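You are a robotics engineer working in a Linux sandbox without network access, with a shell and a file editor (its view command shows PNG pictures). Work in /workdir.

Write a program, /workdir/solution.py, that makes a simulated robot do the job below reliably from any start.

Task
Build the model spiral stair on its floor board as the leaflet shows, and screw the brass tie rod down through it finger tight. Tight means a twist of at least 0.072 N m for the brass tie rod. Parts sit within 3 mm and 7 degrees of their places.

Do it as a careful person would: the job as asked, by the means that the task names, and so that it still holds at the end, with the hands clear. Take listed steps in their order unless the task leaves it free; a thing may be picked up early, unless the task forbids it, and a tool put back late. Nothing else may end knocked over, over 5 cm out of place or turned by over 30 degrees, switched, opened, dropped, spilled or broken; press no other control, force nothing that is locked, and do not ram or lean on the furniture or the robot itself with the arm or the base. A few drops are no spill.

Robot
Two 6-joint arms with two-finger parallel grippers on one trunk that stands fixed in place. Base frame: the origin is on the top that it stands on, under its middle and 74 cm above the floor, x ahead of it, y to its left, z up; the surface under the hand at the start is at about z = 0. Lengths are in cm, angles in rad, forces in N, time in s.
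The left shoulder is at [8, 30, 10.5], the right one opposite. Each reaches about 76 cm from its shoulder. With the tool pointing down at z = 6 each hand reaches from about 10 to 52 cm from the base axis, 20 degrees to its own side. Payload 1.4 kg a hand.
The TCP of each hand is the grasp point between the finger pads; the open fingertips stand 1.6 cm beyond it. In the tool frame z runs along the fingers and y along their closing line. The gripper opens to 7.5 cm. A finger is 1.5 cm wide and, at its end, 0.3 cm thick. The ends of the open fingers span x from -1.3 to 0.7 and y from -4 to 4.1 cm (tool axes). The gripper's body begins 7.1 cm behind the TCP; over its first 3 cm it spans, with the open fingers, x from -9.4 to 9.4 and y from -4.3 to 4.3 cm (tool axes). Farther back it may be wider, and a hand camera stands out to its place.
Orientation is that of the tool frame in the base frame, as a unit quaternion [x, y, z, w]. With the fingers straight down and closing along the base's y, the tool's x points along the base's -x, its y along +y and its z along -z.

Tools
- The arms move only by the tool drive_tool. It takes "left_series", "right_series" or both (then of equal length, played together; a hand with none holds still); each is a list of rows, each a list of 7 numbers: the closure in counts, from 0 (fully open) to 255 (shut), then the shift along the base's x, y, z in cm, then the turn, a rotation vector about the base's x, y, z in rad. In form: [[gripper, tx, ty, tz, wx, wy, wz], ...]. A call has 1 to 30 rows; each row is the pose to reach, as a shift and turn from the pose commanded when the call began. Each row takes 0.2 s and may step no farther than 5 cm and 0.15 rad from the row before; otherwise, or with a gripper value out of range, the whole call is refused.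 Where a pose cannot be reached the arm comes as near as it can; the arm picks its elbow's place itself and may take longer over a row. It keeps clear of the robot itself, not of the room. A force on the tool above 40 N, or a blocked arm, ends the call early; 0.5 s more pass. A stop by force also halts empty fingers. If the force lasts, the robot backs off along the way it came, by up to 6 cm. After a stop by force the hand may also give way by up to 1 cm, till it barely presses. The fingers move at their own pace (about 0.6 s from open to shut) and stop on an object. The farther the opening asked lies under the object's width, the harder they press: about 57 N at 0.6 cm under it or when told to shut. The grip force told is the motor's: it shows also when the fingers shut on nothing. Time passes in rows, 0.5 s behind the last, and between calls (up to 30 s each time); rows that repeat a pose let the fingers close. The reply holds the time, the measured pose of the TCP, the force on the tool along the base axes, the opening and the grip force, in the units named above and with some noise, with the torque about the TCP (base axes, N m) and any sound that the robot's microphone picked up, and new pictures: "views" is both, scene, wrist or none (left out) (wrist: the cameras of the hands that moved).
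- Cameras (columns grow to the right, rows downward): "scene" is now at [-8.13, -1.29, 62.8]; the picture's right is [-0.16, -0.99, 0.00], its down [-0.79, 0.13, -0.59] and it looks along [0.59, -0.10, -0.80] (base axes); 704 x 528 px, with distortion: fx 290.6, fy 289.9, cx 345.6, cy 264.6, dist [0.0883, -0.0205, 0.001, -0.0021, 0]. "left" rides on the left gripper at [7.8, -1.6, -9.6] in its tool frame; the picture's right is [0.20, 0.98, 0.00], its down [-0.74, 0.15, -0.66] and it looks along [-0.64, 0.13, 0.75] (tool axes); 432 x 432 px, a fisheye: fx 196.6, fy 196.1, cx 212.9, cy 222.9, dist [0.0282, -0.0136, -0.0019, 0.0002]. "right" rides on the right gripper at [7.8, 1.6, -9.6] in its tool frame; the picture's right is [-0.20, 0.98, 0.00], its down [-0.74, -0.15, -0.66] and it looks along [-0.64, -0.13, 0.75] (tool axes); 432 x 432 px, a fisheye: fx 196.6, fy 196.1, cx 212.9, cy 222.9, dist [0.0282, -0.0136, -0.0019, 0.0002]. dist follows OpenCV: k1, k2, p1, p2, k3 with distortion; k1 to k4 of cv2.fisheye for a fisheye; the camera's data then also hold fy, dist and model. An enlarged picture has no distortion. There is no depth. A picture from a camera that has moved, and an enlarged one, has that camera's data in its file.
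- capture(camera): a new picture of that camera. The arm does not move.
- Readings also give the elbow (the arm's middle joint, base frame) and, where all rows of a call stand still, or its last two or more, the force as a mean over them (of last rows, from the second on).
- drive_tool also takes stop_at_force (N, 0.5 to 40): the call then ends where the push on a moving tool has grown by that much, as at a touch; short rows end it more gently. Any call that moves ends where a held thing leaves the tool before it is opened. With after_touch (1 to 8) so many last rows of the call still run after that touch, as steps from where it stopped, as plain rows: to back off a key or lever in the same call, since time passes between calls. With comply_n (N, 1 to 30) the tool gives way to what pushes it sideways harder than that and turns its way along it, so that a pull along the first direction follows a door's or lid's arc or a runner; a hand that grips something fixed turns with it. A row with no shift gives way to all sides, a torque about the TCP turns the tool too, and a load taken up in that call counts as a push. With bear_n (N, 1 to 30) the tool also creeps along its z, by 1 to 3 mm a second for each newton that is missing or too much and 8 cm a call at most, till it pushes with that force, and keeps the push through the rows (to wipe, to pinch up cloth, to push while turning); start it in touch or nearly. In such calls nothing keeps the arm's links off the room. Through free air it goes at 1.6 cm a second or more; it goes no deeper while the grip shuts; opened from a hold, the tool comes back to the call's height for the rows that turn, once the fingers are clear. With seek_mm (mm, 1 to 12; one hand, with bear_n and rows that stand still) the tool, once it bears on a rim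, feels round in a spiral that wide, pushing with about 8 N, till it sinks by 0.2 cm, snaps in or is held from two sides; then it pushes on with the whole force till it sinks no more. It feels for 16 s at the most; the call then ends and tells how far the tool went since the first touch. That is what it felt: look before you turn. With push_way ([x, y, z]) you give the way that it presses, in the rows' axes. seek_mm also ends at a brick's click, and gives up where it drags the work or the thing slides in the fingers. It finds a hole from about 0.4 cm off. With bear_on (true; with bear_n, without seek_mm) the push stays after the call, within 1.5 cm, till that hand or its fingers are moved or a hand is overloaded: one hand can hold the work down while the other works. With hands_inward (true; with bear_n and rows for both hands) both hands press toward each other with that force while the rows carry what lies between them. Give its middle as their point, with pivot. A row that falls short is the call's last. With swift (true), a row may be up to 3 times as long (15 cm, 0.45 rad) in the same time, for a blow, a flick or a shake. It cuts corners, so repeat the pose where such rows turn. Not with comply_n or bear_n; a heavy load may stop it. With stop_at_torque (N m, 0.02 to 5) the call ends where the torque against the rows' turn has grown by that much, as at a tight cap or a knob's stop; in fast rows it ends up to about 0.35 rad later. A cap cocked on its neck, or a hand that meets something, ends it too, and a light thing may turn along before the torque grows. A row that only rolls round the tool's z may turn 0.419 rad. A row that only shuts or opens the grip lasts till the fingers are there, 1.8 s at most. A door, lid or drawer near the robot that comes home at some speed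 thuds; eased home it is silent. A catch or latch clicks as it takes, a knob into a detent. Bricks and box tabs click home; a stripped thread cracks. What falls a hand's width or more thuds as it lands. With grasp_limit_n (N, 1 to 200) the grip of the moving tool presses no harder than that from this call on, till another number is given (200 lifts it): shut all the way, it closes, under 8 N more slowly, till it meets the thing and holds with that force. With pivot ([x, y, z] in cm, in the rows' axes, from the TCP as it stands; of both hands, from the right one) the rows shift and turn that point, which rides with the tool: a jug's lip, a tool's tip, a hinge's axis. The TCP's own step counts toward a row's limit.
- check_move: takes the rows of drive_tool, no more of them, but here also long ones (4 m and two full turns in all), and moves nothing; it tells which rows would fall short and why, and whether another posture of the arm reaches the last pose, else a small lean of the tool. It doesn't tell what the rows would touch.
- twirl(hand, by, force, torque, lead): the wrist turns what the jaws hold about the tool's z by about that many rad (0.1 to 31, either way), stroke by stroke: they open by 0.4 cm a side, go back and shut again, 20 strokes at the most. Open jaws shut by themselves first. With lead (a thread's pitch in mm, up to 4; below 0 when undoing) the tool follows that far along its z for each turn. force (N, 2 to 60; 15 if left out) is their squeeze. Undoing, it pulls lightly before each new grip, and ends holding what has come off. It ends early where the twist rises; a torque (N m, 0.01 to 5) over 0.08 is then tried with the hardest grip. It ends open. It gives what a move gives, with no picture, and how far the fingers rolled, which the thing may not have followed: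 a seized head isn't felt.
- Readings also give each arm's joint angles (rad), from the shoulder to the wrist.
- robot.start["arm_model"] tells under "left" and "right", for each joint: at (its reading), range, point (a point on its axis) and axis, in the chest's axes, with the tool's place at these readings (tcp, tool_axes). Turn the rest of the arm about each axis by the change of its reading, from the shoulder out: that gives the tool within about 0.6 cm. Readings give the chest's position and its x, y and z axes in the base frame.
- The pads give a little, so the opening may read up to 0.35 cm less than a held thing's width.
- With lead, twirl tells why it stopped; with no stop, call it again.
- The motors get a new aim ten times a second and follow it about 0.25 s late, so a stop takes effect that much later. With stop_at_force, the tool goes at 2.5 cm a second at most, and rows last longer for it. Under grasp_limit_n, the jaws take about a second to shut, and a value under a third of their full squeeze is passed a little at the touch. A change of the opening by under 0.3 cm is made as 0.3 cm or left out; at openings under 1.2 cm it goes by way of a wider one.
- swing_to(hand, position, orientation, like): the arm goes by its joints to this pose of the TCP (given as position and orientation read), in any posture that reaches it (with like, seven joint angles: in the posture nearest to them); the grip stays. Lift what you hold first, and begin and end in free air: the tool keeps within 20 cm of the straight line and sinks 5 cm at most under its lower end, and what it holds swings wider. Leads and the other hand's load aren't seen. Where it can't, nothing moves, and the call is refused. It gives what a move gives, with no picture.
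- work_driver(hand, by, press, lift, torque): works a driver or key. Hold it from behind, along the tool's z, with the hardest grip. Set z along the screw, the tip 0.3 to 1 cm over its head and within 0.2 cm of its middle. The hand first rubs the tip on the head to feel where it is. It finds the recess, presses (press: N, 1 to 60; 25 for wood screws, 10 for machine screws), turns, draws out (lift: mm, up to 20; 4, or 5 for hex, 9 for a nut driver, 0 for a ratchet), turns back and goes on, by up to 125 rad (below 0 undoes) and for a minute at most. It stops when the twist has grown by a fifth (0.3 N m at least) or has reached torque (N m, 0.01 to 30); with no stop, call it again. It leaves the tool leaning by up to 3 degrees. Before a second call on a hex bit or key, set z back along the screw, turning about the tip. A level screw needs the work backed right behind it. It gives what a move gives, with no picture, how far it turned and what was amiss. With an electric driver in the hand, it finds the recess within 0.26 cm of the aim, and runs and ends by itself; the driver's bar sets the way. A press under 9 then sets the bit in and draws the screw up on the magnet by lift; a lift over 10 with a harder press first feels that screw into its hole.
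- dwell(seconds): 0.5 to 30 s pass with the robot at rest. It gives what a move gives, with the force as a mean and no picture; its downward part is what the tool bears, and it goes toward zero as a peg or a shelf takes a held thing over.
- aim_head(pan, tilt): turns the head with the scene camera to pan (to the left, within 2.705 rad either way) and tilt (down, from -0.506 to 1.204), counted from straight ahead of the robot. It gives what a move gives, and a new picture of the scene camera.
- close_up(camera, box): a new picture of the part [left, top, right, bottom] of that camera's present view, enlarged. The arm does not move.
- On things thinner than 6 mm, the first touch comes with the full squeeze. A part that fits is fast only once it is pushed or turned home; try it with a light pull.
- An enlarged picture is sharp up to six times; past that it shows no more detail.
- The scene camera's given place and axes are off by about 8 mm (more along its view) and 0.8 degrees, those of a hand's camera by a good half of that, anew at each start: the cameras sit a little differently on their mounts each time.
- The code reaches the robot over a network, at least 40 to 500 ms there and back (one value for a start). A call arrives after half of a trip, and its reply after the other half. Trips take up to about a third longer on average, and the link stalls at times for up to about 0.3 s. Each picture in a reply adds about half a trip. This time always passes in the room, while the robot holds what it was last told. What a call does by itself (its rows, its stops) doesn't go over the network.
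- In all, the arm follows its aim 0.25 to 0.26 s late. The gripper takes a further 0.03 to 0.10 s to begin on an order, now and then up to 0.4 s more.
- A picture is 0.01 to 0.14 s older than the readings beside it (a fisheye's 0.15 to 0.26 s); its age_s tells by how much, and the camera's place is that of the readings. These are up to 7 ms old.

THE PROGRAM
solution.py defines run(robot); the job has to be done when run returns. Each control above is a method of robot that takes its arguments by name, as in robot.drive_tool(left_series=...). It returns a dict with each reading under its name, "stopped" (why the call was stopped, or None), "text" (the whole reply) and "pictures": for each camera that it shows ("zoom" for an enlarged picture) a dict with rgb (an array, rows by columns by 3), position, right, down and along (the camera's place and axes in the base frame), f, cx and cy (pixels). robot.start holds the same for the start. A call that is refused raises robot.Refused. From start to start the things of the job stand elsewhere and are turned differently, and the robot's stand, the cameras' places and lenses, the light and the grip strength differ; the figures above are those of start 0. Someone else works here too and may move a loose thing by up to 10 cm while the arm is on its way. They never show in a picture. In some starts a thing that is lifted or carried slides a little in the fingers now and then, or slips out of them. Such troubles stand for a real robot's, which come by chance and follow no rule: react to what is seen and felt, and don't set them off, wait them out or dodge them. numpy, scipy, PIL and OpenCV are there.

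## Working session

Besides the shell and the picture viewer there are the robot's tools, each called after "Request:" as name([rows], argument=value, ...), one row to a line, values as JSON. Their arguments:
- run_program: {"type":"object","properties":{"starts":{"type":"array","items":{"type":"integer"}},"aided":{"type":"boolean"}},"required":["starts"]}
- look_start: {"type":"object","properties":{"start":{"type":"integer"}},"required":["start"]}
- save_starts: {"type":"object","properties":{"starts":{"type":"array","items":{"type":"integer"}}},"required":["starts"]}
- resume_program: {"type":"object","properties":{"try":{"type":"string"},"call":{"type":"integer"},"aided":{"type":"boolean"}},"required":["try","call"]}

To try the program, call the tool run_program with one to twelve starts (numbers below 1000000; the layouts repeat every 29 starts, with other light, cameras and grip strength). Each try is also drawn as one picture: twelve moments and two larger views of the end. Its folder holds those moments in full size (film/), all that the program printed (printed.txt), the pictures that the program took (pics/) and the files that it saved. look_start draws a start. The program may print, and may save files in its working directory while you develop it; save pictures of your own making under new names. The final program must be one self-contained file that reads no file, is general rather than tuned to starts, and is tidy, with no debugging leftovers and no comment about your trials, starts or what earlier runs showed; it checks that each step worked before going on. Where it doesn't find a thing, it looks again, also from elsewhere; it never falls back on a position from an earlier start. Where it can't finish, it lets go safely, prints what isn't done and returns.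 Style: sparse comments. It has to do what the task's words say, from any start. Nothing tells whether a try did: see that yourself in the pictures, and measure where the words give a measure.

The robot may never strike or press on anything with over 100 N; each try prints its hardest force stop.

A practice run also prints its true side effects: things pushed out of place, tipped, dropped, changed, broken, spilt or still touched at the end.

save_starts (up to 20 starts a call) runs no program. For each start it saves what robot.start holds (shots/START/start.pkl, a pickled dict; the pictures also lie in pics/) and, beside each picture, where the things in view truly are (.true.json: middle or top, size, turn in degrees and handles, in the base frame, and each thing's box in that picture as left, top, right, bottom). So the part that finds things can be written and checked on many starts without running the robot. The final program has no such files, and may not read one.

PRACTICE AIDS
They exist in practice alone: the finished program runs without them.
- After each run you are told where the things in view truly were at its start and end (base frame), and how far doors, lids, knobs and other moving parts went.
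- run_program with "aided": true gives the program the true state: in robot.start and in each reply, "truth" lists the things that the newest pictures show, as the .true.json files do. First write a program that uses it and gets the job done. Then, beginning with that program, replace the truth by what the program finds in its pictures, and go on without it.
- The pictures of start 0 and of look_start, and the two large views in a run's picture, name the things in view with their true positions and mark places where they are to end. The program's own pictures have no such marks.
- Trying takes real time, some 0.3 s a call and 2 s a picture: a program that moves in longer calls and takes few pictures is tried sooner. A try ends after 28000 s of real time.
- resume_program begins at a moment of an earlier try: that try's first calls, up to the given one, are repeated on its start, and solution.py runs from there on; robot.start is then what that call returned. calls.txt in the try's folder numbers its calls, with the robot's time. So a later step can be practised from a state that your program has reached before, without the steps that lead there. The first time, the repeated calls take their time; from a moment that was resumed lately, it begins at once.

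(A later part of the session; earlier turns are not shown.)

```bash
cd /workdir && cat src/d_arm.py
```

```text
# ---------------------------------------------------------------- the arms

OPEN = 3.3


class Chain:
    """Closed-form kinematics of one arm, for single poses or arrays of them."""
    USED = [0, 1, 3, 4, 5, 6]

    def __init__(self, model, chest):
        self.start = np.array(model['at'])[self.USED]
        self.lo, self.hi = np.array(model['range'])[self.USED].T
        points = np.array(model['point'])[self.USED] + chest
        axes = unit(np.array(model['axis'])[self.USED])
        tool = pose(ortho(np.array(model['tool_axes']).T), np.array(model['tcp']) + chest)
        for j in range(6):
            R = rot(-axes[j] * self.start[j])
            back = pose(R, points[j] - R @ points[j])
            points[j:], axes[j:], tool = apply(back, points[j:]), axes[j:] @ R.T, back @ tool
        self.sign = round(axes[0, 2])
        self.base = points[0] * [1, 1, 0]
        self.shoulder = (points[1] - self.base) * [1, 0, 1]
        self.upper, self.fore = np.diff(points[1:4], axis=0) * [1, 0, 1]
        self.neck = (points[4] - points[3]) * UP
        self.zero = np.round(tool[:3, :3])
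        self.offset = self.zero.T @ (tool[:3, 3] - points[3] - self.neck) * [1, 0, 1]

    def links(self, q):
        """Tool poses, and the places of shoulder, elbow, wrist pitch joint and wrist centre."""
        q = np.asarray(q, float)
        R = rz(self.sign * q[..., 0])
        joints = [self.base + R @ self.shoulder]
        for j, link in enumerate((self.upper, self.fore, self.neck)):
            R = R @ about(1, q[..., j + 1])
            joints.append(joints[-1] + R @ link)
        R = R @ about(0, self.sign * q[..., 4]) @ about(1, q[..., 5]) @ self.zero
        T = np.zeros(q.shape[:-1] + (4, 4))
        T[..., :3, :3], T[..., :3, 3], T[..., 3, 3] = R, joints[-1] + R @ self.offset, 1
        return T, np.stack(joints, -2)

    def fk(self, q):
        return self.links(q)[0]

    def jacobian(self, q, held=np.eye(4)):
        T = self.fk(q + np.vstack([np.zeros(6), np.eye(6) * 1e-5])) @ held
        spin = T[1:, :3, :3] @ T[0, :3, :3].T
        return np.c_[T[1:, :3, 3] - T[0, :3, 3], spin[:, 2, 1], spin[:, 0, 2], spin[:, 1, 0]].T * 1e5

    def ik(self, T):
        """Elbow-up joint angles; NaN beyond the arm's length."""
        wrist = T[..., :3, 3] - T[..., :3, :3] @ self.offset - self.base
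        swing = np.arctan2(wrist[..., 1], wrist[..., 0])
        M = rz(-swing) @ T[..., :3, :3] @ self.zero.T * self.sign
        pitch = np.arctan2(M[..., 0, 1], M[..., 2, 1]) % (2 * np.pi)
        x = np.hypot(wrist[..., 0], wrist[..., 1]) - self.shoulder[0] - self.neck[2] * np.sin(pitch)
        z = wrist[..., 2] - self.shoulder[2] - self.neck[2] * np.cos(pitch)
        a, b = np.linalg.norm(self.upper), np.linalg.norm(self.fore)
        with np.errstate(invalid='ignore'):
            bend = np.arccos((x * x + z * z - a * a - b * b) / (2 * a * b))
        lift = np.arctan2(x, z) - np.arctan2(b * np.sin(bend), a + b * np.cos(bend))
        elbow = bend - math.atan2(self.fore[0], self.fore[2])
        return np.stack([self.sign * swing, lift, elbow, pitch - lift - elbow,
                         np.arccos(np.clip(M[..., 1, 1] * self.sign, -1, 1)),
                         np.arctan2(M[..., 1, 0], -M[..., 1, 2])], -1)

    def spare(self, q):
        """How far the joints are from their limits and from a stretched elbow."""
        room = np.minimum(q - self.lo, self.hi - q).min(-1)
        return np.nan_to_num(np.minimum(room, q[..., 2] - 0.45), nan=-1.0)


class Link:
    """The robot, with its latest readings."""

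    def __init__(self, robot):
        self.robot, self.now = robot, robot.start
        self.white = {camera: table_colour(picture['rgb']) for camera, picture in robot.start['pictures'].items()}

    def call(self, name, **arguments):
        reply = getattr(self.robot, name)(**arguments)
        self.now = {**self.now, **reply}
        DBG.call(name, arguments, reply)  #D
        return reply

    def picture(self, camera, box=None):
        if box is None:
            picture = self.call('capture', camera=camera)['pictures'][camera]
        else:
            picture = self.call('close_up', camera=camera, box=[int(round(b)) for b in box])['pictures']['zoom']
        return View(picture, self.white[camera])


class Arm:
    FRICTION = np.array([11, 17, 17, 14, 11, 11]) / 1000
    SCATTER = np.array([1.5, 2.5, 2.5, 1.7, 1.2, 1.2]) / 1000
    WRIST = np.array([0, 0, 0, 1, 1, 1])
    SUBSETS = np.array(list(itertools.product([0, 1], repeat=6)), float)

    def __init__(self, link, side):
        self.link, self.side = link, side
        self.chain = Chain(link.now['arm_model'][side], np.array(link.now['chest position']))
        self.aim, self.astray = self.chain.start.copy(), True
        self.closure = 0
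        self.slack = np.array([self.FRICTION, self.FRICTION])
        self.mount = np.eye(4)
        self.camera, self.acquainted = None, False
        self.postures, self.errors = np.zeros((0, 6)), np.zeros((0, 6))
        self.barred, self.caution = [], 1.0
        out = np.sign(self.chain.base[1]) * 0.95
        self.parked = self.chain.ik(pose(tool_axes(out, 0.45), self.chain.base + polar(29, out, 25)))

    def read(self, name):
        return np.array(self.link.now[f'{self.side}_{name}'], float)

    @property
    def gap(self):
        return float(self.read('finger_gap'))

    @property
    def joints(self):
        """The coarse joint readings, sharpened by the finer reading of the tool's pose."""
        q = self.read('joint angles')[Chain.USED]
        told = pose(Rotation.from_quat(self.read('orientation')).as_matrix(), self.read('position'))
        weight = np.array([100, 100, 100, 1200, 1200, 1200.0])
        J = self.chain.jacobian(q) * weight[:, None]
        return q + np.linalg.solve(J.T @ J + 1500 ** 2 * np.eye(6), J.T @ (between(self.chain.fk(q), told) * weight))

    def error(self, q):
        """What the readings miss in these postures, as a shift and three wrist angles; near the last sighting, that rules."""
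        if len(self.errors) == 0:
            return np.zeros(np.shape(q))
        apart = cdist(np.vstack([np.reshape(q, (-1, 6)), self.postures[-1]]), self.postures, 'sqeuclidean')
        weight = 1 / np.square(0.15 + apart)
        mean = weight @ self.errors / weight.sum(1, keepdims=True)
        return (mean + np.exp(-apart[:, -1:] / 0.6) * (self.errors[-1] - mean[-1]))[:-1].reshape(np.shape(q))

    def links(self, q, error=None):
        error = self.error(q) if error is None else error
        T, joints = self.chain.links(q + error * self.WRIST)
        T[..., :3, 3] += error[..., :3]
        return T, joints + error[..., None, :3]

    @property
    def tool(self):
        return self.links(self.joints)[0]

    def solve(self, T):
        error = np.broadcast_to(self.error(self.joints), T.shape[:-2] + (6,))
        for _ in range(3):
            told = T.copy()
            told[..., :3, 3] -= error[..., :3]
            q = self.chain.ik(told) - error * self.WRIST
            error = self.error(np.nan_to_num(q))
        return q

    def jacobian(self, held=np.eye(4)):
        q = self.joints
        return self.chain.jacobian(q + self.error(q) * self.WRIST, held)

    def bent(self, turn):
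        """The tool's pose if the wrist were off by this turn."""
        T, joints = self.links(self.joints)
        return pose(rot(turn), joints[3] - rot(turn) @ joints[3]) @ T

    def doubtful_tool(self):
        """The tool's pose as reckoned, and then as a bent wrist might have it."""
        return [self.bent(turn) for turn in np.vstack([np.zeros(3), ring(0.06, 0, 6), ring(0.11, 0, 10)])]

    def levelled(self, seen):
        """Where a thing seen in the tool's frame is, given that it stands on the table."""
        return upright(self.bent(rotvec(onto((self.tool @ seen)[:3, 2], UP))) @ seen)

    def anchor(self, seen, known):
        """Notes the error of the readings, from a pose seen in the tool's frame whose true place is known."""
        q, true = self.joints, known @ inv(seen)
        error, spin = self.error(q), self.jacobian()[3:, 3:]
        DBG.anchor(self, q, true)  #D
        for _ in range(3):
            error[3:] += np.linalg.solve(spin, between(self.links(q, error)[0], true)[3:])
        error[:3] += between(self.links(q, error)[0], true)[:3]
        apart = np.abs(self.postures - q).max(1)
        others = apart > np.maximum(0.2, 0.4 * np.linalg.norm((self.errors - error)[:, :3], axis=1))
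        self.postures, self.errors = np.vstack([self.postures[others], q]), np.vstack([self.errors[others], error])

    def body(self):
        return gripper_model(round(self.gap, 1)), np.eye(4)

    def rows(self, qs):
        origin = self.chain.fk(self.aim)
        return {self.side + '_series': [[int(self.closure)] + between(origin, T).tolist() for T in self.chain.fk(qs)]}

    def send(self, qs, **options):
        qs = np.vstack([self.aim, np.clip(qs, self.chain.lo + 0.004, self.chain.hi - 0.004)])
        T = self.chain.fk(qs)
        steps = np.linalg.norm(np.reshape([between(A, B) for A, B in zip(T, T[1:])], (-1, 2, 3)), axis=2) / [4.5, 0.135]
        qs = np.vstack([np.linspace(a, b, 2 + int(step.max()))[1:] for a, b, step in zip(qs, qs[1:], steps)])
        for part in np.split(qs, range(30, len(qs), 30)):
            reply = self.link.call('drive_tool', **self.rows(part), **options)
            stopped, short = reply.get('stopped'), 'out of reach' in reply['text']
            self.aim = self.joints if stopped or short else part[-1]
            if stopped or short or self.astray:
                self.reset_aim()
            if stopped:
                raise Halted(stopped)
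            if short and np.abs(self.joints - part[-1]).max() > 0.08:
                self.barred.append(part[-1])
                raise Halted('the arm fell short')

    def reset_aim(self):
        """Rows count from the commanded pose, which a stop or a shortfall leaves unknown: commands it outright."""
        q = np.clip(self.aim, self.chain.lo + 0.01, self.chain.hi - 0.01)
        T, self.astray = self.chain.fk(q), True
        with contextlib.suppress(self.link.robot.Refused):
            self.link.call('swing_to', hand=self.side, position=T[:3, 3].tolist(), like=np.insert(q, 2, 0).tolist(),
                           orientation=Rotation.from_matrix(T[:3, :3]).as_quat().tolist())
            self.aim, self.astray = q, False

    def check(self, corners, play=0.0):
        """Asks whether the robot would let the arm pass through these postures, and stray from the last by some play;
        if not, plans keep away from that one."""
        corners = [self.aim] + list(corners)
        qs = np.vstack([np.linspace(a, b, 1 + min(4, 20 // len(corners)))[1:] for a, b in zip(corners, corners[1:])])
        strays = play * self.caution * np.diag([0.04, 0.025, 0.025, 0.04, 0.04, 0])[:5]
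        qs = np.clip(np.vstack([qs, qs[-1] + strays, qs[-1] - strays]), self.chain.lo, self.chain.hi)
        text = self.link.call('check_move', **self.rows(qs))['text']
        if 'would meet' in text:
            DBG.say('check', len(qs), text[:160].replace('\n', ' | '))  #D
            self.barred.append(corners[-1])
            raise Barred('the robot is in its own way')

    def follow(self, qs, rest=True, **options):
        """Leads each joint along the path by its friction; with rest, the command then goes back to the path's end."""
        qs = np.array(qs)
        before = self.joints
        way, lead = np.zeros(6), []
        for step, whole in zip(np.diff(np.vstack([before, qs]), axis=0), qs - before):
            way = np.where(np.abs(step) > 1e-3 / len(qs), np.sign(step), way)
            lead.append(way * np.where(way > 0, self.slack[0], self.slack[1]))
        rows = qs + lead
        self.send(np.vstack([rows, rows[-1], rows[-1]] + [qs[-1]] * rest), **options)
        return way

    def path(self, corners, speed):
        """Rows through these joint angles, eased in and out."""
        corners = np.array(corners)
        dense = np.vstack([np.linspace(a, b, 12)[:-1] for a, b in zip(corners, corners[1:])] + [corners[-1]])
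        T = self.chain.fk(dense)
        turn = np.linalg.norm(np.diff(T[:, :3, :3], axis=0), axis=(1, 2)) / math.sqrt(2)
        shift = np.linalg.norm(np.diff(T[:, :3, 3], axis=0), axis=1)
        length = np.r_[0, np.cumsum(np.maximum(shift / speed, turn / min(0.1, 0.04 * speed)) + 1e-9)]
        count = int(math.ceil(length[-1] + min(2.0, length[-1])))
        pace = np.minimum(np.minimum(np.arange(1, count + 1), np.arange(count, 0, -1)), 3.0)
        at = np.cumsum(pace) / pace.sum() * length[-1]
        return np.stack([np.interp(at, length, column) for column in dense.T], 1)

    def line(self, goal, speed=2.0):
        start = self.tool
        d = between(start, goal)
        qs = self.solve(np.array([nudge(start, d * s) for s in np.linspace(0, 1, 7)[1:]]))
        if self.chain.spare(qs).min() < -0.005:
            raise Halted('out of reach')
        self.follow(self.path(np.vstack([self.joints, qs]), speed))

    def travel(self, corners, speed=3.5):
        corners = [self.joints] + list(corners)
        self.follow(np.vstack([self.path(leg, speed) for leg in zip(corners, corners[1:])]))

    def settle(self, goal, held=np.eye(4), near=(0.05, 0.05, 0.08), angle=0.014, rounds=5):
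        """Creeps up on a pose of the tool, or of what it holds, with short pulses of as few joints as will do; gives what is left."""
        weight = 1 / np.r_[near, np.broadcast_to(angle, 3)]
        for _ in range(rounds):
            q = self.joints
            miss = between(self.tool @ held, goal) * weight
            DBG.say('    settle', miss / weight * [10, 10, 10, 57, 57, 57], level=2)  #D
            if np.abs(miss).max() < 1:
                break
            J = self.jacobian(held) * weight[:, None]
            Js = J * self.SUBSETS[:, None]
            steps = np.linalg.solve(Js.transpose(0, 2, 1) @ Js + 400 * np.eye(6), (miss @ Js)[..., None])[..., 0]
            cost = np.square(miss - steps @ J.T).sum(1) + self.SUBSETS @ np.square(J * self.SCATTER).sum(0)
            cost += 1e6 * ((steps < 0) & (q + steps < self.chain.lo) | (steps > 0) & (q + steps > self.chain.hi)).any(1)
            step = steps[1 + cost[1:].argmin()]
            step[np.abs(step) < 1e-3] = 0
            self.pulse(q, step / max(1, np.abs(step).sum() / 0.08))
        return between(self.tool @ held, goal)

    def dip(self, held):
        """The joint step that lowers what is held by 1 cm with the shoulder alone, and the shift and turn it gives."""
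        column = self.jacobian(held)[:, 1]
        return np.eye(6)[1] / -column[2], column / -column[2]

    def lower(self, held, depth):
        """Lowers (or raises) by the shoulder alone: friction keeps the other joints, and so the line, steady."""
        q, step = self.joints, self.dip(held)[0] * depth
        self.follow([q + step * share for share in (0.5, 1)])
        DBG.say('      lower', depth, step * 1000, 'got', (self.joints - q) * 1000, level=2)  #D

    def pulse(self, q, step):
        way = self.follow([q + step])
        moved = (self.joints - q) * way
        DBG.say('      pulse', step * 1000, 'got', (self.joints - q) * 1000, 'slack', np.where(way > 0, self.slack[0], self.slack[1]) * np.abs(way) * 1000, level=2)  #D
        short = np.abs(step) - moved
        short = np.where(moved < 7e-4, np.maximum(short, 0.003), 0.6 * short)
        self.slack += np.array([way > 0, way < 0]) * np.clip(short, -0.006, 0.006)
        self.slack = np.clip(self.slack, 0.4 * self.FRICTION, 2 * self.FRICTION)

    def grip(self, gap, force=30):
        """Moves the fingers and waits till they are there, or hold something."""
        self.closure = int(np.clip(round(255 * (1 - gap / 7.5)), 0, 255))
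        q = self.joints
        for _ in range(4):
            self.send([q] * 2, grasp_limit_n=force)
            if abs(self.gap - gap) < 0.25 or gap < self.gap and self.read('gripper_force') > 0.6 * force:
                break

    def look(self, points=None, margin=1.15):
        """A picture of the hand camera in the tool's frame, enlarged to take in these points of that frame."""
        box = None
        if points is not None:
            uv = self.camera.project(points)
            middle = (uv.min(0) + uv.max(0)) / 2 - self.camera.c
            least = 36 * math.cos(min(np.linalg.norm(middle / self.camera.f), 0.95)) ** 2
            half = np.clip(np.ptp(uv, axis=0).max() * margin / 2, least, 130)
            while np.linalg.norm(np.abs(middle) + half) > 1.07 * self.camera.f[0]:
                middle *= 0.99
            middle = np.clip(middle + self.camera.c, half, self.camera.w - half)
            box = np.r_[middle - half, middle + half]
        view = self.link.picture(self.side, box)
        return view.moved(self.mount @ inv(self.chain.fk(self.joints)))

    def closer(self, points, margin=1.15):
        """As look, but in the base frame."""
        return self.look(apply(inv(self.tool), points), margin).moved(self.tool)

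    def calibrate(self):
        """Finds where the camera really sits, from the fingers in its pictures."""
        self.camera = self.look()
        for gap, reach in ((None, 1.0), (OPEN, 0.2)):
            if gap is None:
                views = [self.camera]
            else:
                self.grip(gap)
                views = [self.look(), self.look(block([-3, 0.4], [-gap / 2 - 0.5, gap / 2 + 0.5], [-2, 1.6]))]
            F, share, _ = fit(*self.body(), views, (), reach, None, (1, 1, 1, 0.004, 0.004, 0.004))
            DBG.say('mount', self.side, between(np.eye(4), F) * [1, 1, 1, 57, 57, 57], share)  #D
            if share > 0.5:
                self.mount, self.camera = inv(F) @ self.mount, self.camera.moved(inv(F))
```

```bash
cd /workdir && cat src/f_3stack.py
```

```text
# ---------------------------------------------------------------- stacking

HOPELESS = 30.0


def approach(level):
    """A part's last poses over its seat, kept off the rail of the tread below."""
    return [pose(None, [0, 1.5, max(3.0, 9.5 - seat(level)[2, 3])]), pose(None, [0, 0.5, 1.9]), np.eye(4)]


class Stacker(Mover):
    def lifting(self, grasps, T, things, leeway=0):
        """The effort of lifting a part from T, for each arm and grasp."""
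        return np.array([lift_effort(arm, self.world.room(arm, things), T, grasps, leeway) for arm in self.arms])

    def seating(self, level):
        world, grasps = self.world, GRASPS[kind_at(level)]
        stages = [world.board.T @ seat(level) @ T for T in approach(level)[::-1]]
        costs = []
        for arm in self.arms:
            room = world.room(arm, world.fixed(level))
            local = apply(inv(stages[0]), room.balls[:, :3])
            room.balls = room.balls[(local[:, 2] + room.balls[:, 3] > 0) & (np.linalg.norm(local, axis=1) > 2)]
            costs.append(np.where(by_rail(grasps.poses), np.inf, grasps.cost + effort(arm, room, stages, grasps.poses)))
        return np.array(costs)

    def choose(self):
        """The next move as arm, part, grasp and the place on the table to take it to (None: to its seat)."""
        world = self.world
        level, parts = len(world.stack), [p for p in world.parts if not p.fallen]
        levels = range(level, TREADS + 1)
        seats = {k: self.seating(k) for k in levels}
        for part in world.parts:
            urgent = all(p.kind is not kind_at(level) for p in parts)
            move = part.fallen and self.righting(part, seats[level if part.kind is TREAD else TREADS], 1 if urgent else 0.5)
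            if move:
                return move
        now = [self.lifting(GRASPS[p.kind].poses, p.T, world.things(p)) + 3 * p.failures for p in parts]
        later = [{k: self.lifting(GRASPS[p.kind].poses, p.T, world.fixed(k)) for k in (3, 6, 9) if k > level} for p in parts]
        cost = np.full((len(parts), len(levels)), 1e4)
        for (i, p), k in itertools.product(enumerate(parts), levels):
            if p.kind is kind_at(k):
                lift = now[i] if k == level else later[i][3 * math.ceil(k / 3)]
                cost[i, k - level] = min((lift + seats[k]).min(), HOPELESS * (1 + np.isinf(lift).all() * (1 + (k == level))))
        cost[:, 0] -= 200
        order = {level + k: i for i, k in zip(*linear_sum_assignment(cost))}
        DBG.say('plan', [(int(k), int(i), round(float(cost[i, k - level] + 200 * (k == level)), 1)) for k, i in sorted(order.items())])  #D
        for k, i in order.items():
            if cost[i, k - level] == 2 * HOPELESS:
                move = self.restage(parts[i], GRASPS[parts[i].kind], now[i], seats[k])
                if move:
                    return move
        i = order.get(level)
        if i is None or parts[i].kind is not kind_at(level):
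            raise Halted(f'no {kind_at(level).name} is to be seen')
        total = now[i] + seats[level]
        if total.min() < HOPELESS:
            a, g = np.unravel_index(total.argmin(), total.shape)
            return self.arms[a], parts[i], GRASPS[parts[i].kind].poses[g], None
        move = self.restage(parts[i], GRASPS[parts[i].kind], now[i], seats[level])
        if move is None:
            for arm in self.arms:
                arm.barred, arm.caution = [], arm.caution * 0.5
            raise Halted(f'the {parts[i].kind.name} is out of reach')
        return move

    def righting(self, part, seating, leeway):
        """A move that puts a fallen part back on its feet, or None."""
        grasps = fallen_grasps(part.kind, part.T)
        if len(grasps.cost) == 0:
            return None
        lift = self.lifting(grasps.poses, part.T, self.world.things(part), leeway)
        best = np.argsort((lift + grasps.cost).min(0))[:100]
        DBG.say('fallen', part.T[:3, 2], part.T[:3, 3], len(grasps.cost), np.isfinite(lift).sum(1), (lift + grasps.cost).min())  #D
        return self.restage(part, Grasps(*(a[best] for a in grasps)), lift[:, best], seating)

    def restage(self, part, grasps, lift, seating):
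        """A move to a bare place on the table from which the part can be seated, or None."""
        world, kind = self.world, part.kind
        if np.isinf(lift).all():
            return None
        for arm in self.arms:
            self.park(arm)
        view = world.scene()
        bare = (np.ptp(view.rgb, axis=2) < 28) & (view.rgb.mean(2) > 110)
        others = [t for t in world.parts if t is not part] + world.fixed(TREADS)
        taken = np.vstack([t.balls for t in others])[:, :2]
        foot = kind.balls[kind.balls[:, 2] < 1, :3]
        foot = np.vstack([ring(2.5, 0, 8), 1.3 * foot, foot])
        best, spots, hiding = (np.inf, None), 0, world.arm_bodies()
        for x, y, turn in self.rng.uniform([10, world.area[0, 1] + 8, -np.pi], [world.back - 4, world.area[1, 1] - 8, np.pi], (3000, 3)):
            T = pose(rz(turn), [x, y, 0])
            points = apply(T, foot)
            own = cdist(points[:, :2], part.balls[:, :2]).min(1) < 1.5
            if cdist(points[:, :2], taken).min() < 2 or not (own | (view.sample(view.project(points), bare * 1.0) > 0.9)).all():
                continue
            if world.shown(view, hiding, T[None, :3, 3])[0] < 1:
                continue
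            there = self.lifting(GRASPS[kind].poses, T, others)
            first = lift + grasps.cost + (self.lifting(grasps.puts, T, others) if part.fallen else there)
            cost = 0.5 * first.min() + min((there + seating).min(), 2 * HOPELESS + 0.2 * np.linalg.norm(T[:2, 3] - [26, 0]))
            if cost < best[0]:
                a, g = np.unravel_index(first.argmin(), first.shape)
                best = cost, (self.arms[a], part, grasps.poses[g], T)
            spots += 1
            if spots > 150 and best[0] < HOPELESS or spots > 500:
                break
        DBG.say('restage', kind.name, show(part.T), best[0], best[1] and show(best[1][3]), spots)  #D
        return best[1]

    def pick(self, arm, part, grasp, spot):
        """Lifts a part, unless it is no longer as it was planned for."""
        world, kind, planned, height = self.world, part.kind, part.T, hover(grasp)
        self.acquaint(arm)
        self.move(arm, raised(part.T, height) @ grasp, part.T @ grasp)
        if part not in world.glance(arm, part.T[:2, 3], target=part) and not (world.upset and world.sight_fallen(arm, part)):
            world.parts.remove(part)
            raise Halted(f'a {kind.name} is gone')
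        if part.kind is not kind or np.linalg.norm(between(planned, part.T) * [1, 1, 1, 8, 8, 8]) > 2 - part.fallen:
            return
        if np.isinf(lift_effort(arm, world.room(arm, world.things(part)), part.T, grasp[None], part.fallen)[0]):
            return
        arm.check(arm.solve(part.T[None] @ grasp), 0.7)
        arm.line(raised(part.T, 2.5) @ grasp)
        L = inv(arm.tool) @ part.T
        views = [arm.look(), arm.look(apply(L, HUB_BOX), 1.6)]
        others = [arm.body()] + [(t.kind.solids, inv(arm.tool) @ t.T) for t in world.things(part) if t.distance(part) < 22]
        L, share = self.track(kind, L, views, others, 0.6)
        DBG.say('near', between(arm.tool @ L, part.T) * U, share)  #D
        DBG.draw('near', views, [(kind.solids, L)], others)  #D
        if share < 0.6 or np.linalg.norm(between(arm.tool @ L, part.T)[:3]) > 1.2:
            part.failures += 1
            arm.barred.append(arm.solve(part.T @ grasp))
            arm.line(raised(arm.tool, height - 2.5))
            return
        arm.anchor(L, part.T)
        arm.line(raised(part.T, 0.2) @ grasp, 0.7)
        if np.abs(arm.settle(part.T @ grasp, near=(0.1, 0.1, 0.08), angle=0.03) * [1, 1, 1.5, 4, 4, 4]).max() > 0.35:
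            arm.barred.append(arm.solve(part.T @ grasp))
            arm.line(raised(arm.tool, height))
            return
        L = inv(arm.tool) @ part.T
        arm.grip(0)
        DBG.say('gripped', arm.gap, arm.read('gripper_force'), between(grasp, inv(L)) * U)  #D
        if abs(arm.gap - (0.2 if by_rail(grasp) else 1.95)) > 0.45:
            part.failures += 1
            raise Halted('the grasp missed')
        world.parts.remove(part)
        L[1, 3] = inv(grasp)[1, 3]
        world.held = Hold(arm, part, L, spot)
        arm.line(raised(arm.tool, height))
        self.in_hand()

    def track(self, kind, L, views, others, reach):
        """Fits a part near a pose in the tool's frame; if that fits badly, from poses slid along the fingers, too."""
        best = L, 0.0
        for attempt in range(14):
            T = L
            if attempt:
                turn = rot([0, self.rng.normal() * 0.012 * attempt, 0])
                T = pose(turn, self.rng.normal(size=3) * [1, 0.2, 1] * 0.035 * attempt) @ L
            if attempt or reach > 0.3:
                T = fit(kind.solids, T, views[:1], others, max(reach, 0.6))[0]
            T, share, _ = fit(kind.solids, T, views, others, 0.2)
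            if share > best[1] + 0.06:
                best = T, share
            if best[1] > 0.78 - 0.015 * attempt:
                break
        return best

    def in_hand(self):
        hold = self.world.held
        arm, kind, L = hold.arm, hold.kind, hold.L
        views = [arm.look(), arm.look(apply(L, HUB_BOX), 1.4)]
        T, share = self.track(kind, L, views, [arm.body()], 0.4)
        DBG.say('in hand', between(L, T) * U, share, arm.gap)  #D
        DBG.draw('held', views, [(kind.solids, T)], [arm.body()])  #D
        DBG.keep('held', views, L=T, gap=arm.gap)  #D
        if share < 0.55 or hold.lost:
            raise Halted(f'the {kind.name} is not in the fingers as it should be')
        hold.L = T
        return T

    def local_seat(self, B, views, others):
        """The next seat, from the topmost part rather than from the board as a whole."""
        world, level = self.world, len(self.world.stack)
        if level == 0:
            foot = fit(BOARD.solids[-4:], B, views, others + [(BOARD.solids[:-4], B)], 0.15, sigma=[0.05] * 3 + [1e-4] * 3)[0]
            return foot @ seat(0)
        below = [(BOARD.solids, B)] + [(TREAD.solids, B @ T) for T in world.stack[:-1]]
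        top = inv(B) @ fit(TREAD.solids, B @ world.stack[-1], views, others + below, 0.15, sigma=(0.1, 0.1, 0.1, 0.003, 0.003, 0.05))[0]
        twist = heading(inv(seat(level - 1)) @ world.stack[-1]) + np.clip(heading(inv(world.stack[-1]) @ top), -0.015, 0.015)
        DBG.say('   top', show(inv(seat(level - 1)) @ top) * [10, 10, 10, 1, 1, 1])  #D
        return B @ pose(None, top[:3, 3] - seat(level - 1)[:3, 3]) @ seat(level) @ pose(rz(twist - np.clip(twist, -0.02, 0.02)))

    def sight(self, arm, kind, L, reach=0.25):
        """The held part and its seat, both in the tool's frame."""
        world, level = self.world, len(self.world.stack)
        stair = world.stair_model()
        B = inv(arm.tool) @ world.board.T
        below = apply(B @ seat(level), block([-1.2, 1.2], [-1.2, 1.2], [-1.3, 0]))
        views = [arm.look(), arm.look(np.vstack([apply(L, HUB_BOX), below]))]
        L, held = self.track(kind, L, views, [arm.body(), (stair, B)], 0.25)
        others = [arm.body(), (kind.solids, L)]
        B, share = self.fit_stair(arm, views, others, reach)
        S = self.local_seat(B, views, others)
        DBG.say('sight: part in seat', show(inv(S) @ L) * [10, 10, 10, 1, 1, 1], held, share, 'innov', between(arm.tool @ B, world.board.T) * U, 'F', arm.read('contact_force'))  #D
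        DBG.draw('sight', views, [(kind.solids, L), (stair, B)], [arm.body()])  #D
        DBG.keep('sight', views, L=L, B=B, gap=arm.gap, stack=list(world.stack))  #D
        if min(held, share) < 0.5:
            raise Halted(f'the {kind.name} or its seat is not to be seen')
        arm.anchor(B, world.board.T)
        if world.held:
            world.held.L = L
        return L, S

    def poise(self, L, target, aside):
        """Brings the held part to where lowering it leads onto the spigot, or that far aside of it."""
        arm, kind = self.world.held.arm, self.world.held.kind
        for _ in range(5):
            poised = nudge(raised(target, SPIGOT - 0.05), np.r_[aside, 0, 0, 0] - 0.35 * arm.dip(L)[1])
            if np.linalg.norm(between(arm.tool @ L, poised)[:3]) > 0.6:
                arm.line(raised(poised, 0.1) @ inv(L), 1.2)
            arm.settle(poised, L, (0.05, 0.05, 0.13))
            L, S = self.sight(arm, kind, L)
            target = arm.tool @ S
            miss = between(target, arm.tool @ L)
            miss += arm.dip(L)[1] * (miss[2] - SPIGOT + 0.05) - np.r_[aside, 0, 0, 0]
            if np.linalg.norm(miss[:2]) < 0.08 and np.abs(miss[3:]).max() < 0.035:
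                break
        return L, target, np.linalg.norm(miss[:2]) < 0.2 and np.abs(miss[3:]).max() < 0.06

    def descend(self, L, target):
        """Lowers the held part while it stays on its line, pressing harder where friction holds it up."""
        arm = self.world.held.arm
        miss, press = between(target, arm.tool @ L), 0.0
        for _ in range(6):
            arm.lower(L, min(miss[2], 0.6) + press)
            before, miss = miss, between(target, arm.tool @ L)
            if miss[2] < 0.1 or np.linalg.norm(miss[:2]) > 0.3:
                break
            if before[2] - miss[2] < 0.04:
                if press > 0.9 or miss[2] > SPIGOT - 0.09:
                    break
                press += 0.5
        if press:
            arm.send([arm.joints])

    def mate(self, L, target):
        """Works the held part down onto the spigot."""
        arm, kind = self.world.held.arm, self.world.held.kind
        # The camera judges depth less well than width, so further tries go along its line of sight.
        along = unit(arm.tool[:3, :3] @ (L[:3, 3] - arm.camera.eye) * [1, 1, 0])
        for shift in (0, -0.07, 0.07, 0, -0.14, 0.14):
            L, target, ready = self.poise(L, target, shift * along)
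            if not ready:
                continue
            self.descend(L, target)
            L, S = self.sight(arm, kind, L)
            target, height = arm.tool @ S, (inv(S) @ L)[2, 3]
            if height < 0.22:
                return L
            arm.lower(L, height - SPIGOT - 0.3)
        raise Halted(f'the {kind.name} will not go onto its seat')

    def release(self, arm, kind, L):
        """Lets go of a part on its seat; gives its pose and the seat's, and whether it sits."""
        arm.grip(OPEN)
        self.world.held = None
        for _ in range(2):
            L, S = self.sight(arm, kind, L)
            miss = between(np.eye(4), inv(S) @ L)
            if miss[2] < 0.2 and np.linalg.norm(miss[:3]) < 0.45 and np.abs(miss[3:5]).max() < 0.05 and abs(miss[5]) < 0.1:
                return L, S, True
            self.link.call('dwell', seconds=1.5)
        return L, S, False

    def place(self):
        world, level, hold = self.world, len(self.world.stack), self.world.held
        arm, kind, L = hold.arm, hold.kind, hold.L
        over, beside, _ = approach(level)
        self.move(arm, world.board.T @ seat(level) @ over @ inv(L))
        L, S = self.sight(arm, kind, L, 1.0)
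        target = arm.tool @ S
        arm.line(target @ beside @ inv(L), 1.2)
        for _ in range(3):
            L, S, sits = self.release(arm, kind, self.mate(L, target))
            if sits:
                break
            target = arm.tool @ S
            arm.grip(0)
            if not 1.5 < arm.gap < 2.4:
                raise Halted(f'the {kind.name} does not sit')
            world.held = hold
            arm.lower(L, -SPIGOT - 0.2)
            L, S = self.sight(arm, kind, L)
        else:
            raise Halted(f'the {kind.name} does not sit')
        twist = wrap(heading(inv(seat(level)) @ inv(world.board.T) @ arm.tool @ L))
        world.stack.append(seat(level) @ pose(rz(twist)))
        DBG.say('SEATED', level, np.degrees(twist))  #D
        self.back_off(arm, 1.0)

    def set_down(self):
        """Stands the held part on its spot or, if that keeps failing, puts it back as it was."""
        world, hold = self.world, self.world.held
        arm, part, height = hold.arm, hold.thing, hover(inv(hold.L))
        T = part.T
        if hold.spot is not None and hold.failures < 2:
            T = hold.spot @ setting(part.kind, inv(hold.L))[0] if part.fallen else hold.spot
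        DBG.say('set down', T[:3, 2], T[:3, 3], hold.failures)  #D
        self.move(arm, raised(T, height) @ inv(hold.L), T @ inv(hold.L))
        with contextlib.suppress(Halted):
            self.in_hand()
        arm.line(raised(T, 1.0) @ inv(hold.L))
        arm.line(raised(T, -0.2) @ inv(hold.L), 0.4)
        arm.grip(OPEN)
        world.held = None
        part.T = upright(T)
        world.parts.append(part)
        arm.line(raised(arm.tool, height))
        if part not in world.glance(arm, T[:2, 3], target=part):
            raise Halted(f'the {part.kind.name} does not stand where it was put')

    def step(self):
        arm, part, grasp, spot = self.choose()
        DBG.say('CHOSE', arm.side, part.kind.name, show(part.T), 'grasp yaw', np.degrees(math.atan2(-grasp[1, 0], -grasp[0, 0])), 'tilt', math.acos(-grasp[2, 2]), grasp[:3, 3], spot is not None and show(spot))  #D
        self.pick(arm, part, grasp, spot)
```

```bash
cd /workdir && cat src/f_2moves.py src/f_6job.py
```

```text
# ---------------------------------------------------------------- getting about and looking round

class Mover:
    def __init__(self, robot):
        self.link = Link(robot)
        self.world = World(self.link)
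        self.arms = self.world.arms
        self.rng = np.random.default_rng(0)

    def wake(self):
        """Calibrates the hand cameras and takes the arms up and out of the scene camera's way."""
        for arm in self.arms:
            arm.calibrate()
            x, y, z = arm.tool[:3, 3]
            corners = [arm.solve(pose(tool_axes(0, tilt), [x, y, height])) for tilt, height in ((0.2, z + 6), (0.5, 25))]
            arm.follow(arm.path([arm.joints] + corners + [arm.parked], 3.5))
        self.link.call('aim_head', pan=0, tilt=1.0)

    def go(self, arm, goals):
        """Takes a free way to the first of these postures, if the robot would also go on to the others."""
        world, route = self.world, None
        if arm.chain.spare(goals).min() > 0:
            route = world.room(arm, world.things()).route(arm, goals[0], arm.gap, world.load(arm))
        if route is None:
            arm.barred.append(np.nan_to_num(goals[-1]))
            raise Barred('there is no free way')
        DBG.say('route', arm.side, len(route), arm.links(route)[0][:, :3, 3].round(0).tolist())  #D
        arm.check(np.vstack([route, goals[1:]]), len(goals) > 1)
        arm.travel(route)

    def park(self, arm):
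        if np.abs(arm.joints - arm.parked).max() > 0.1:
            self.go(arm, arm.parked[None])

    def move(self, arm, *goals):
        for other in self.arms:
            if other is not arm:
                self.park(other)
        self.go(arm, arm.solve(np.array(goals)))

    def back_off(self, arm, margin=2.0):
        """Draws a hand out from among things, upwards or, if empty, also backwards."""
        room, load = self.world.room(arm, self.world.things()), self.world.load(arm)
        for _ in range(4):
            goals = [raised(arm.tool, 3)] + [arm.tool @ pose(None, -3 * UP)] * (load is None)
            goals = [T for T in goals if arm.chain.spare(arm.solve(T)) > 0.01]
            clear = room.clearance(arm, arm.solve(np.array([arm.tool] + goals)), arm.gap, load)
            if clear[0] > margin or not goals:
                return
            arm.line(goals[clear[1:].argmax()], 1.5)

    def draw_back(self, arm):
        """Takes the open fingers off the knob, backwards or, if the joints won't have that, upwards."""
        goals = arm.tool @ pose(None, -4 * UP), raised(arm.tool, 3)
        arm.line(max(goals, key=lambda T: min(arm.chain.spare(arm.solve(T)), 0.01)), 0.8)

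    def vantages(self, arm, cells, hiding):
        """Safe poses of the tool, each with how much of the cells its camera would show."""
        room, n = self.world.room(arm, self.world.things()), 900
        out = self.rng.uniform(-1.6, 1.6, n)
        T = np.tile(np.eye(4), (n, 1, 1))
        T[:, :3, :3] = tool_axes(out + self.rng.uniform(-0.9, 0.9, n), self.rng.uniform(0.05, 0.55, n))
        T[:, :3, 3] = arm.chain.base + np.c_[np.c_[np.cos(out), np.sin(out)] * self.rng.uniform(18, 48, (n, 1)),
                                             self.rng.uniform(room.floor + 5, 27, n)]
        T = T[(arm.chain.spare(arm.solve(T)) > 0.12) & (cdist(T[:, :3, 3], cells).min(1) < 36)]
        if len(T):
            T = T[room.clearance(arm, arm.solve(T), OPEN) >= 3.5]
        return [(self.world.shown(arm.camera.moved(t), hiding + [(arm.body()[0], t)], cells), t, arm) for t in T]

    def explore(self):
        """Looks with the hands where the scene camera can't, while anything is missing."""
        world = self.world
        for _ in range(8):
            if all(world.missing(kind) <= 0 for kind in (TREAD, LANDING, ROD)):
                return
            weight = world.unseen * (cdist(world.CELLS, np.vstack([t.balls for t in world.things()])[:, :3]).min(1) > 1.5)
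            cells = world.CELLS[self.rng.choice(len(weight), 50, p=weight ** 2 / np.square(weight).sum())]
            views = [v for arm in self.arms for v in self.vantages(arm, cells, [t.body for t in world.fixed()])]
            shown, T, arm = max(views, key=lambda v: v[0].sum())
            centre = (shown + 1e-6) @ cells / (shown + 1e-6).sum()
            DBG.say('explore', arm.side, shown.sum(), centre, T[:3, 3])  #D
            with contextlib.suppress(Barred):
                self.acquaint(arm)
                self.move(arm, T)
                world.glance(arm, centre[:2], 20)
                if world.missing(ROD):
                    self.spot_rack(arm, centre)

    def spot_rack(self, arm, centre):
        view = arm.look()
        with contextlib.suppress(Halted):
            rack = self.seek(arm, view, [arm.body()], RACK, pose(None, centre * [1, 1, 0]), 22)
            self.world.put_rack(arm.tool @ rack)
            DBG.say('spotted rack', show(self.world.stand.T), show(arm.tool @ rack))  #D
            DBG.draw('rack', [view], [(RACK.solids, rack)], [arm.body()])  #D

    def acquaint(self, arm):
        """Has an arm look at the board once, to bring its camera and the scene camera into agreement."""
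        world = self.world
        if not arm.acquainted:
            cells = apply(world.board.T, np.vstack([ring(5.5, FLOOR_Z, 4, np.pi / 4), [[0, 0, PEDESTAL_Z]]]))
            views = self.vantages(arm, cells, [t.body for t in (world.rod, world.stand) if t])
            self.move(arm, max(views, key=lambda v: v[0].sum() - 0.03 * np.linalg.norm(v[1][:3, 3] - cells[-1]))[1])
            self.seek_stair(arm, arm.look(), [arm.body()])

    def seek(self, arm, view, hiding, kind, known, span=14):
        """Searches a hand camera's picture for a large thing near its place; gives its pose in the tool's frame."""
        for tool in arm.doubtful_tool():
            found = detect([kind], view.moved(tool), [(s, tool @ T) for s, T in hiding], known[:2, 3] - span, known[:2, 3] + span, 3, [known])
            if found:
                return fit(kind.solids, inv(tool) @ found[0].T, [view], hiding, 0.4)[0]
        raise Halted(f'the {kind.name} is not to be seen')

    def seek_stair(self, arm, view, hiding):
        world = self.world
        B = self.seek(arm, view, hiding, world.stair(view.moved(arm.tool)), world.board.T)
        DBG.say('seek stair', between(arm.tool @ B, world.board.T) * U)  #D
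        DBG.draw('stair', [view], [(world.stair_model(), B)], hiding)  #D
        if np.linalg.norm(between(arm.levelled(B), world.board.T) * [1, 1, 0, 0, 0, 15]) > 1.5 and not world.board_in_place():
            raise Halted('the board has been moved')
        arm.anchor(B, world.board.T)
        arm.acquainted = True

    def fit_stair(self, arm, views, others, reach):
        """The board's pose in the tool's frame, and the share of the stair's edges that agree with it."""
        stair, B = self.world.stair_model(), inv(arm.tool) @ self.world.board.T
        if reach > 0.3:
            B, share, _ = fit(stair, B, views[:1], others, reach)
            if share < 0.55:
                self.seek_stair(arm, views[0], others)
                B = inv(arm.tool) @ self.world.board.T
        return fit(stair, B, views, others, 0.25)[:2]

    def survey(self):
        """Finds everything anew, with the arms out of the way."""
        world = self.world
        for arm in self.arms:
            self.park(arm)
        if not (world.find_board() and world.find_stack()):
            self.look_elsewhere('the stair is not to be seen as it should stand')
        if world.leaflet is None:
            world.find_leaflet()
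        if not world.held:
            world.find_things()
            DBG.say('parts', [(p.kind.name[0], *show(p.T)[[0, 1, 3]].round().tolist()) for p in world.parts])  #D
            self.explore()
            if world.rod is None:
                self.look_elsewhere('the tie rod is not to be seen')

    def look_elsewhere(self, trouble):
        self.link.call('aim_head', pan=self.rng.uniform(-0.4, 0.4), tilt=self.rng.uniform(0.85, 1.15))
        raise Halted(trouble)
# ---------------------------------------------------------------- the whole job

class Builder(Screwer):
    SETBACKS = 16

    def __init__(self, robot):
        super().__init__(robot)
        self.troubles = (Halted, robot.Refused, ValueError)

    def advance(self):
        world, hold = self.world, self.world.held
        if hold is None:
            if len(world.stack) <= TREADS:
                self.step()
            elif not world.threaded:
                self.take_rod()
            else:
                self.screw()
        elif hold.kind is ROD:
            self.insert_rod()
        elif hold.spot is None and hold.kind is kind_at(len(world.stack)) and hold.failures < 2:
            if hold.failures:
                self.in_hand()
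            self.place()
        else:
            self.set_down()

    def recover(self):
        """Opens empty fingers and draws both hands clear."""
        world, hold = self.world, self.world.held
        world.upset = True
        if hold:
            hold.failures += 1
            if hold.lost:
                world.held = None
                world.parts += [hold.thing] * (hold.kind is not ROD)
        for arm in self.arms:
            if world.load(arm) is None and abs(arm.gap - OPEN) > 0.3:
                arm.grip(OPEN)
            self.back_off(arm)

    def proceed(self):
        for _ in range(250):
            try:
                self.advance()
            except Barred:
                DBG.say('BARRED', DBG.where())  #D
                if self.world.held:
                    self.world.held.failures += 1
            DBG.check(self)  #D
            if self.world.tight:
                return
        raise Halted('it goes on for too long')

    def work(self):
        """Does the job, looking at everything anew after each setback; gives the trouble that ended it, if any."""
        trouble = None
        for _ in range(self.SETBACKS):
            try:
                if trouble:
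                    self.recover()
                else:
                    self.wake()
                self.survey()
                self.proceed()
            except self.troubles as error:
                trouble = str(error)
                DBG.say('SETBACK', trouble, DBG.where())  #D
                DBG.setback(self, trouble)  #D
            if self.world.tight:
                return None
        return trouble

    def withdraw(self):
        for action in [self.recover] + [functools.partial(self.park, arm) for arm in self.arms]:
            with contextlib.suppress(*self.troubles):
                action()


def run(robot):
    builder = Builder(robot)
    trouble = builder.work()
    builder.withdraw()
    if trouble:
        world = builder.world
        print(f'Not done ({trouble}): {len(world.stack)} of {TREADS + 1} parts are stacked, and the tie rod is',
              'not tight.' if world.threaded else 'not in the column.')
```

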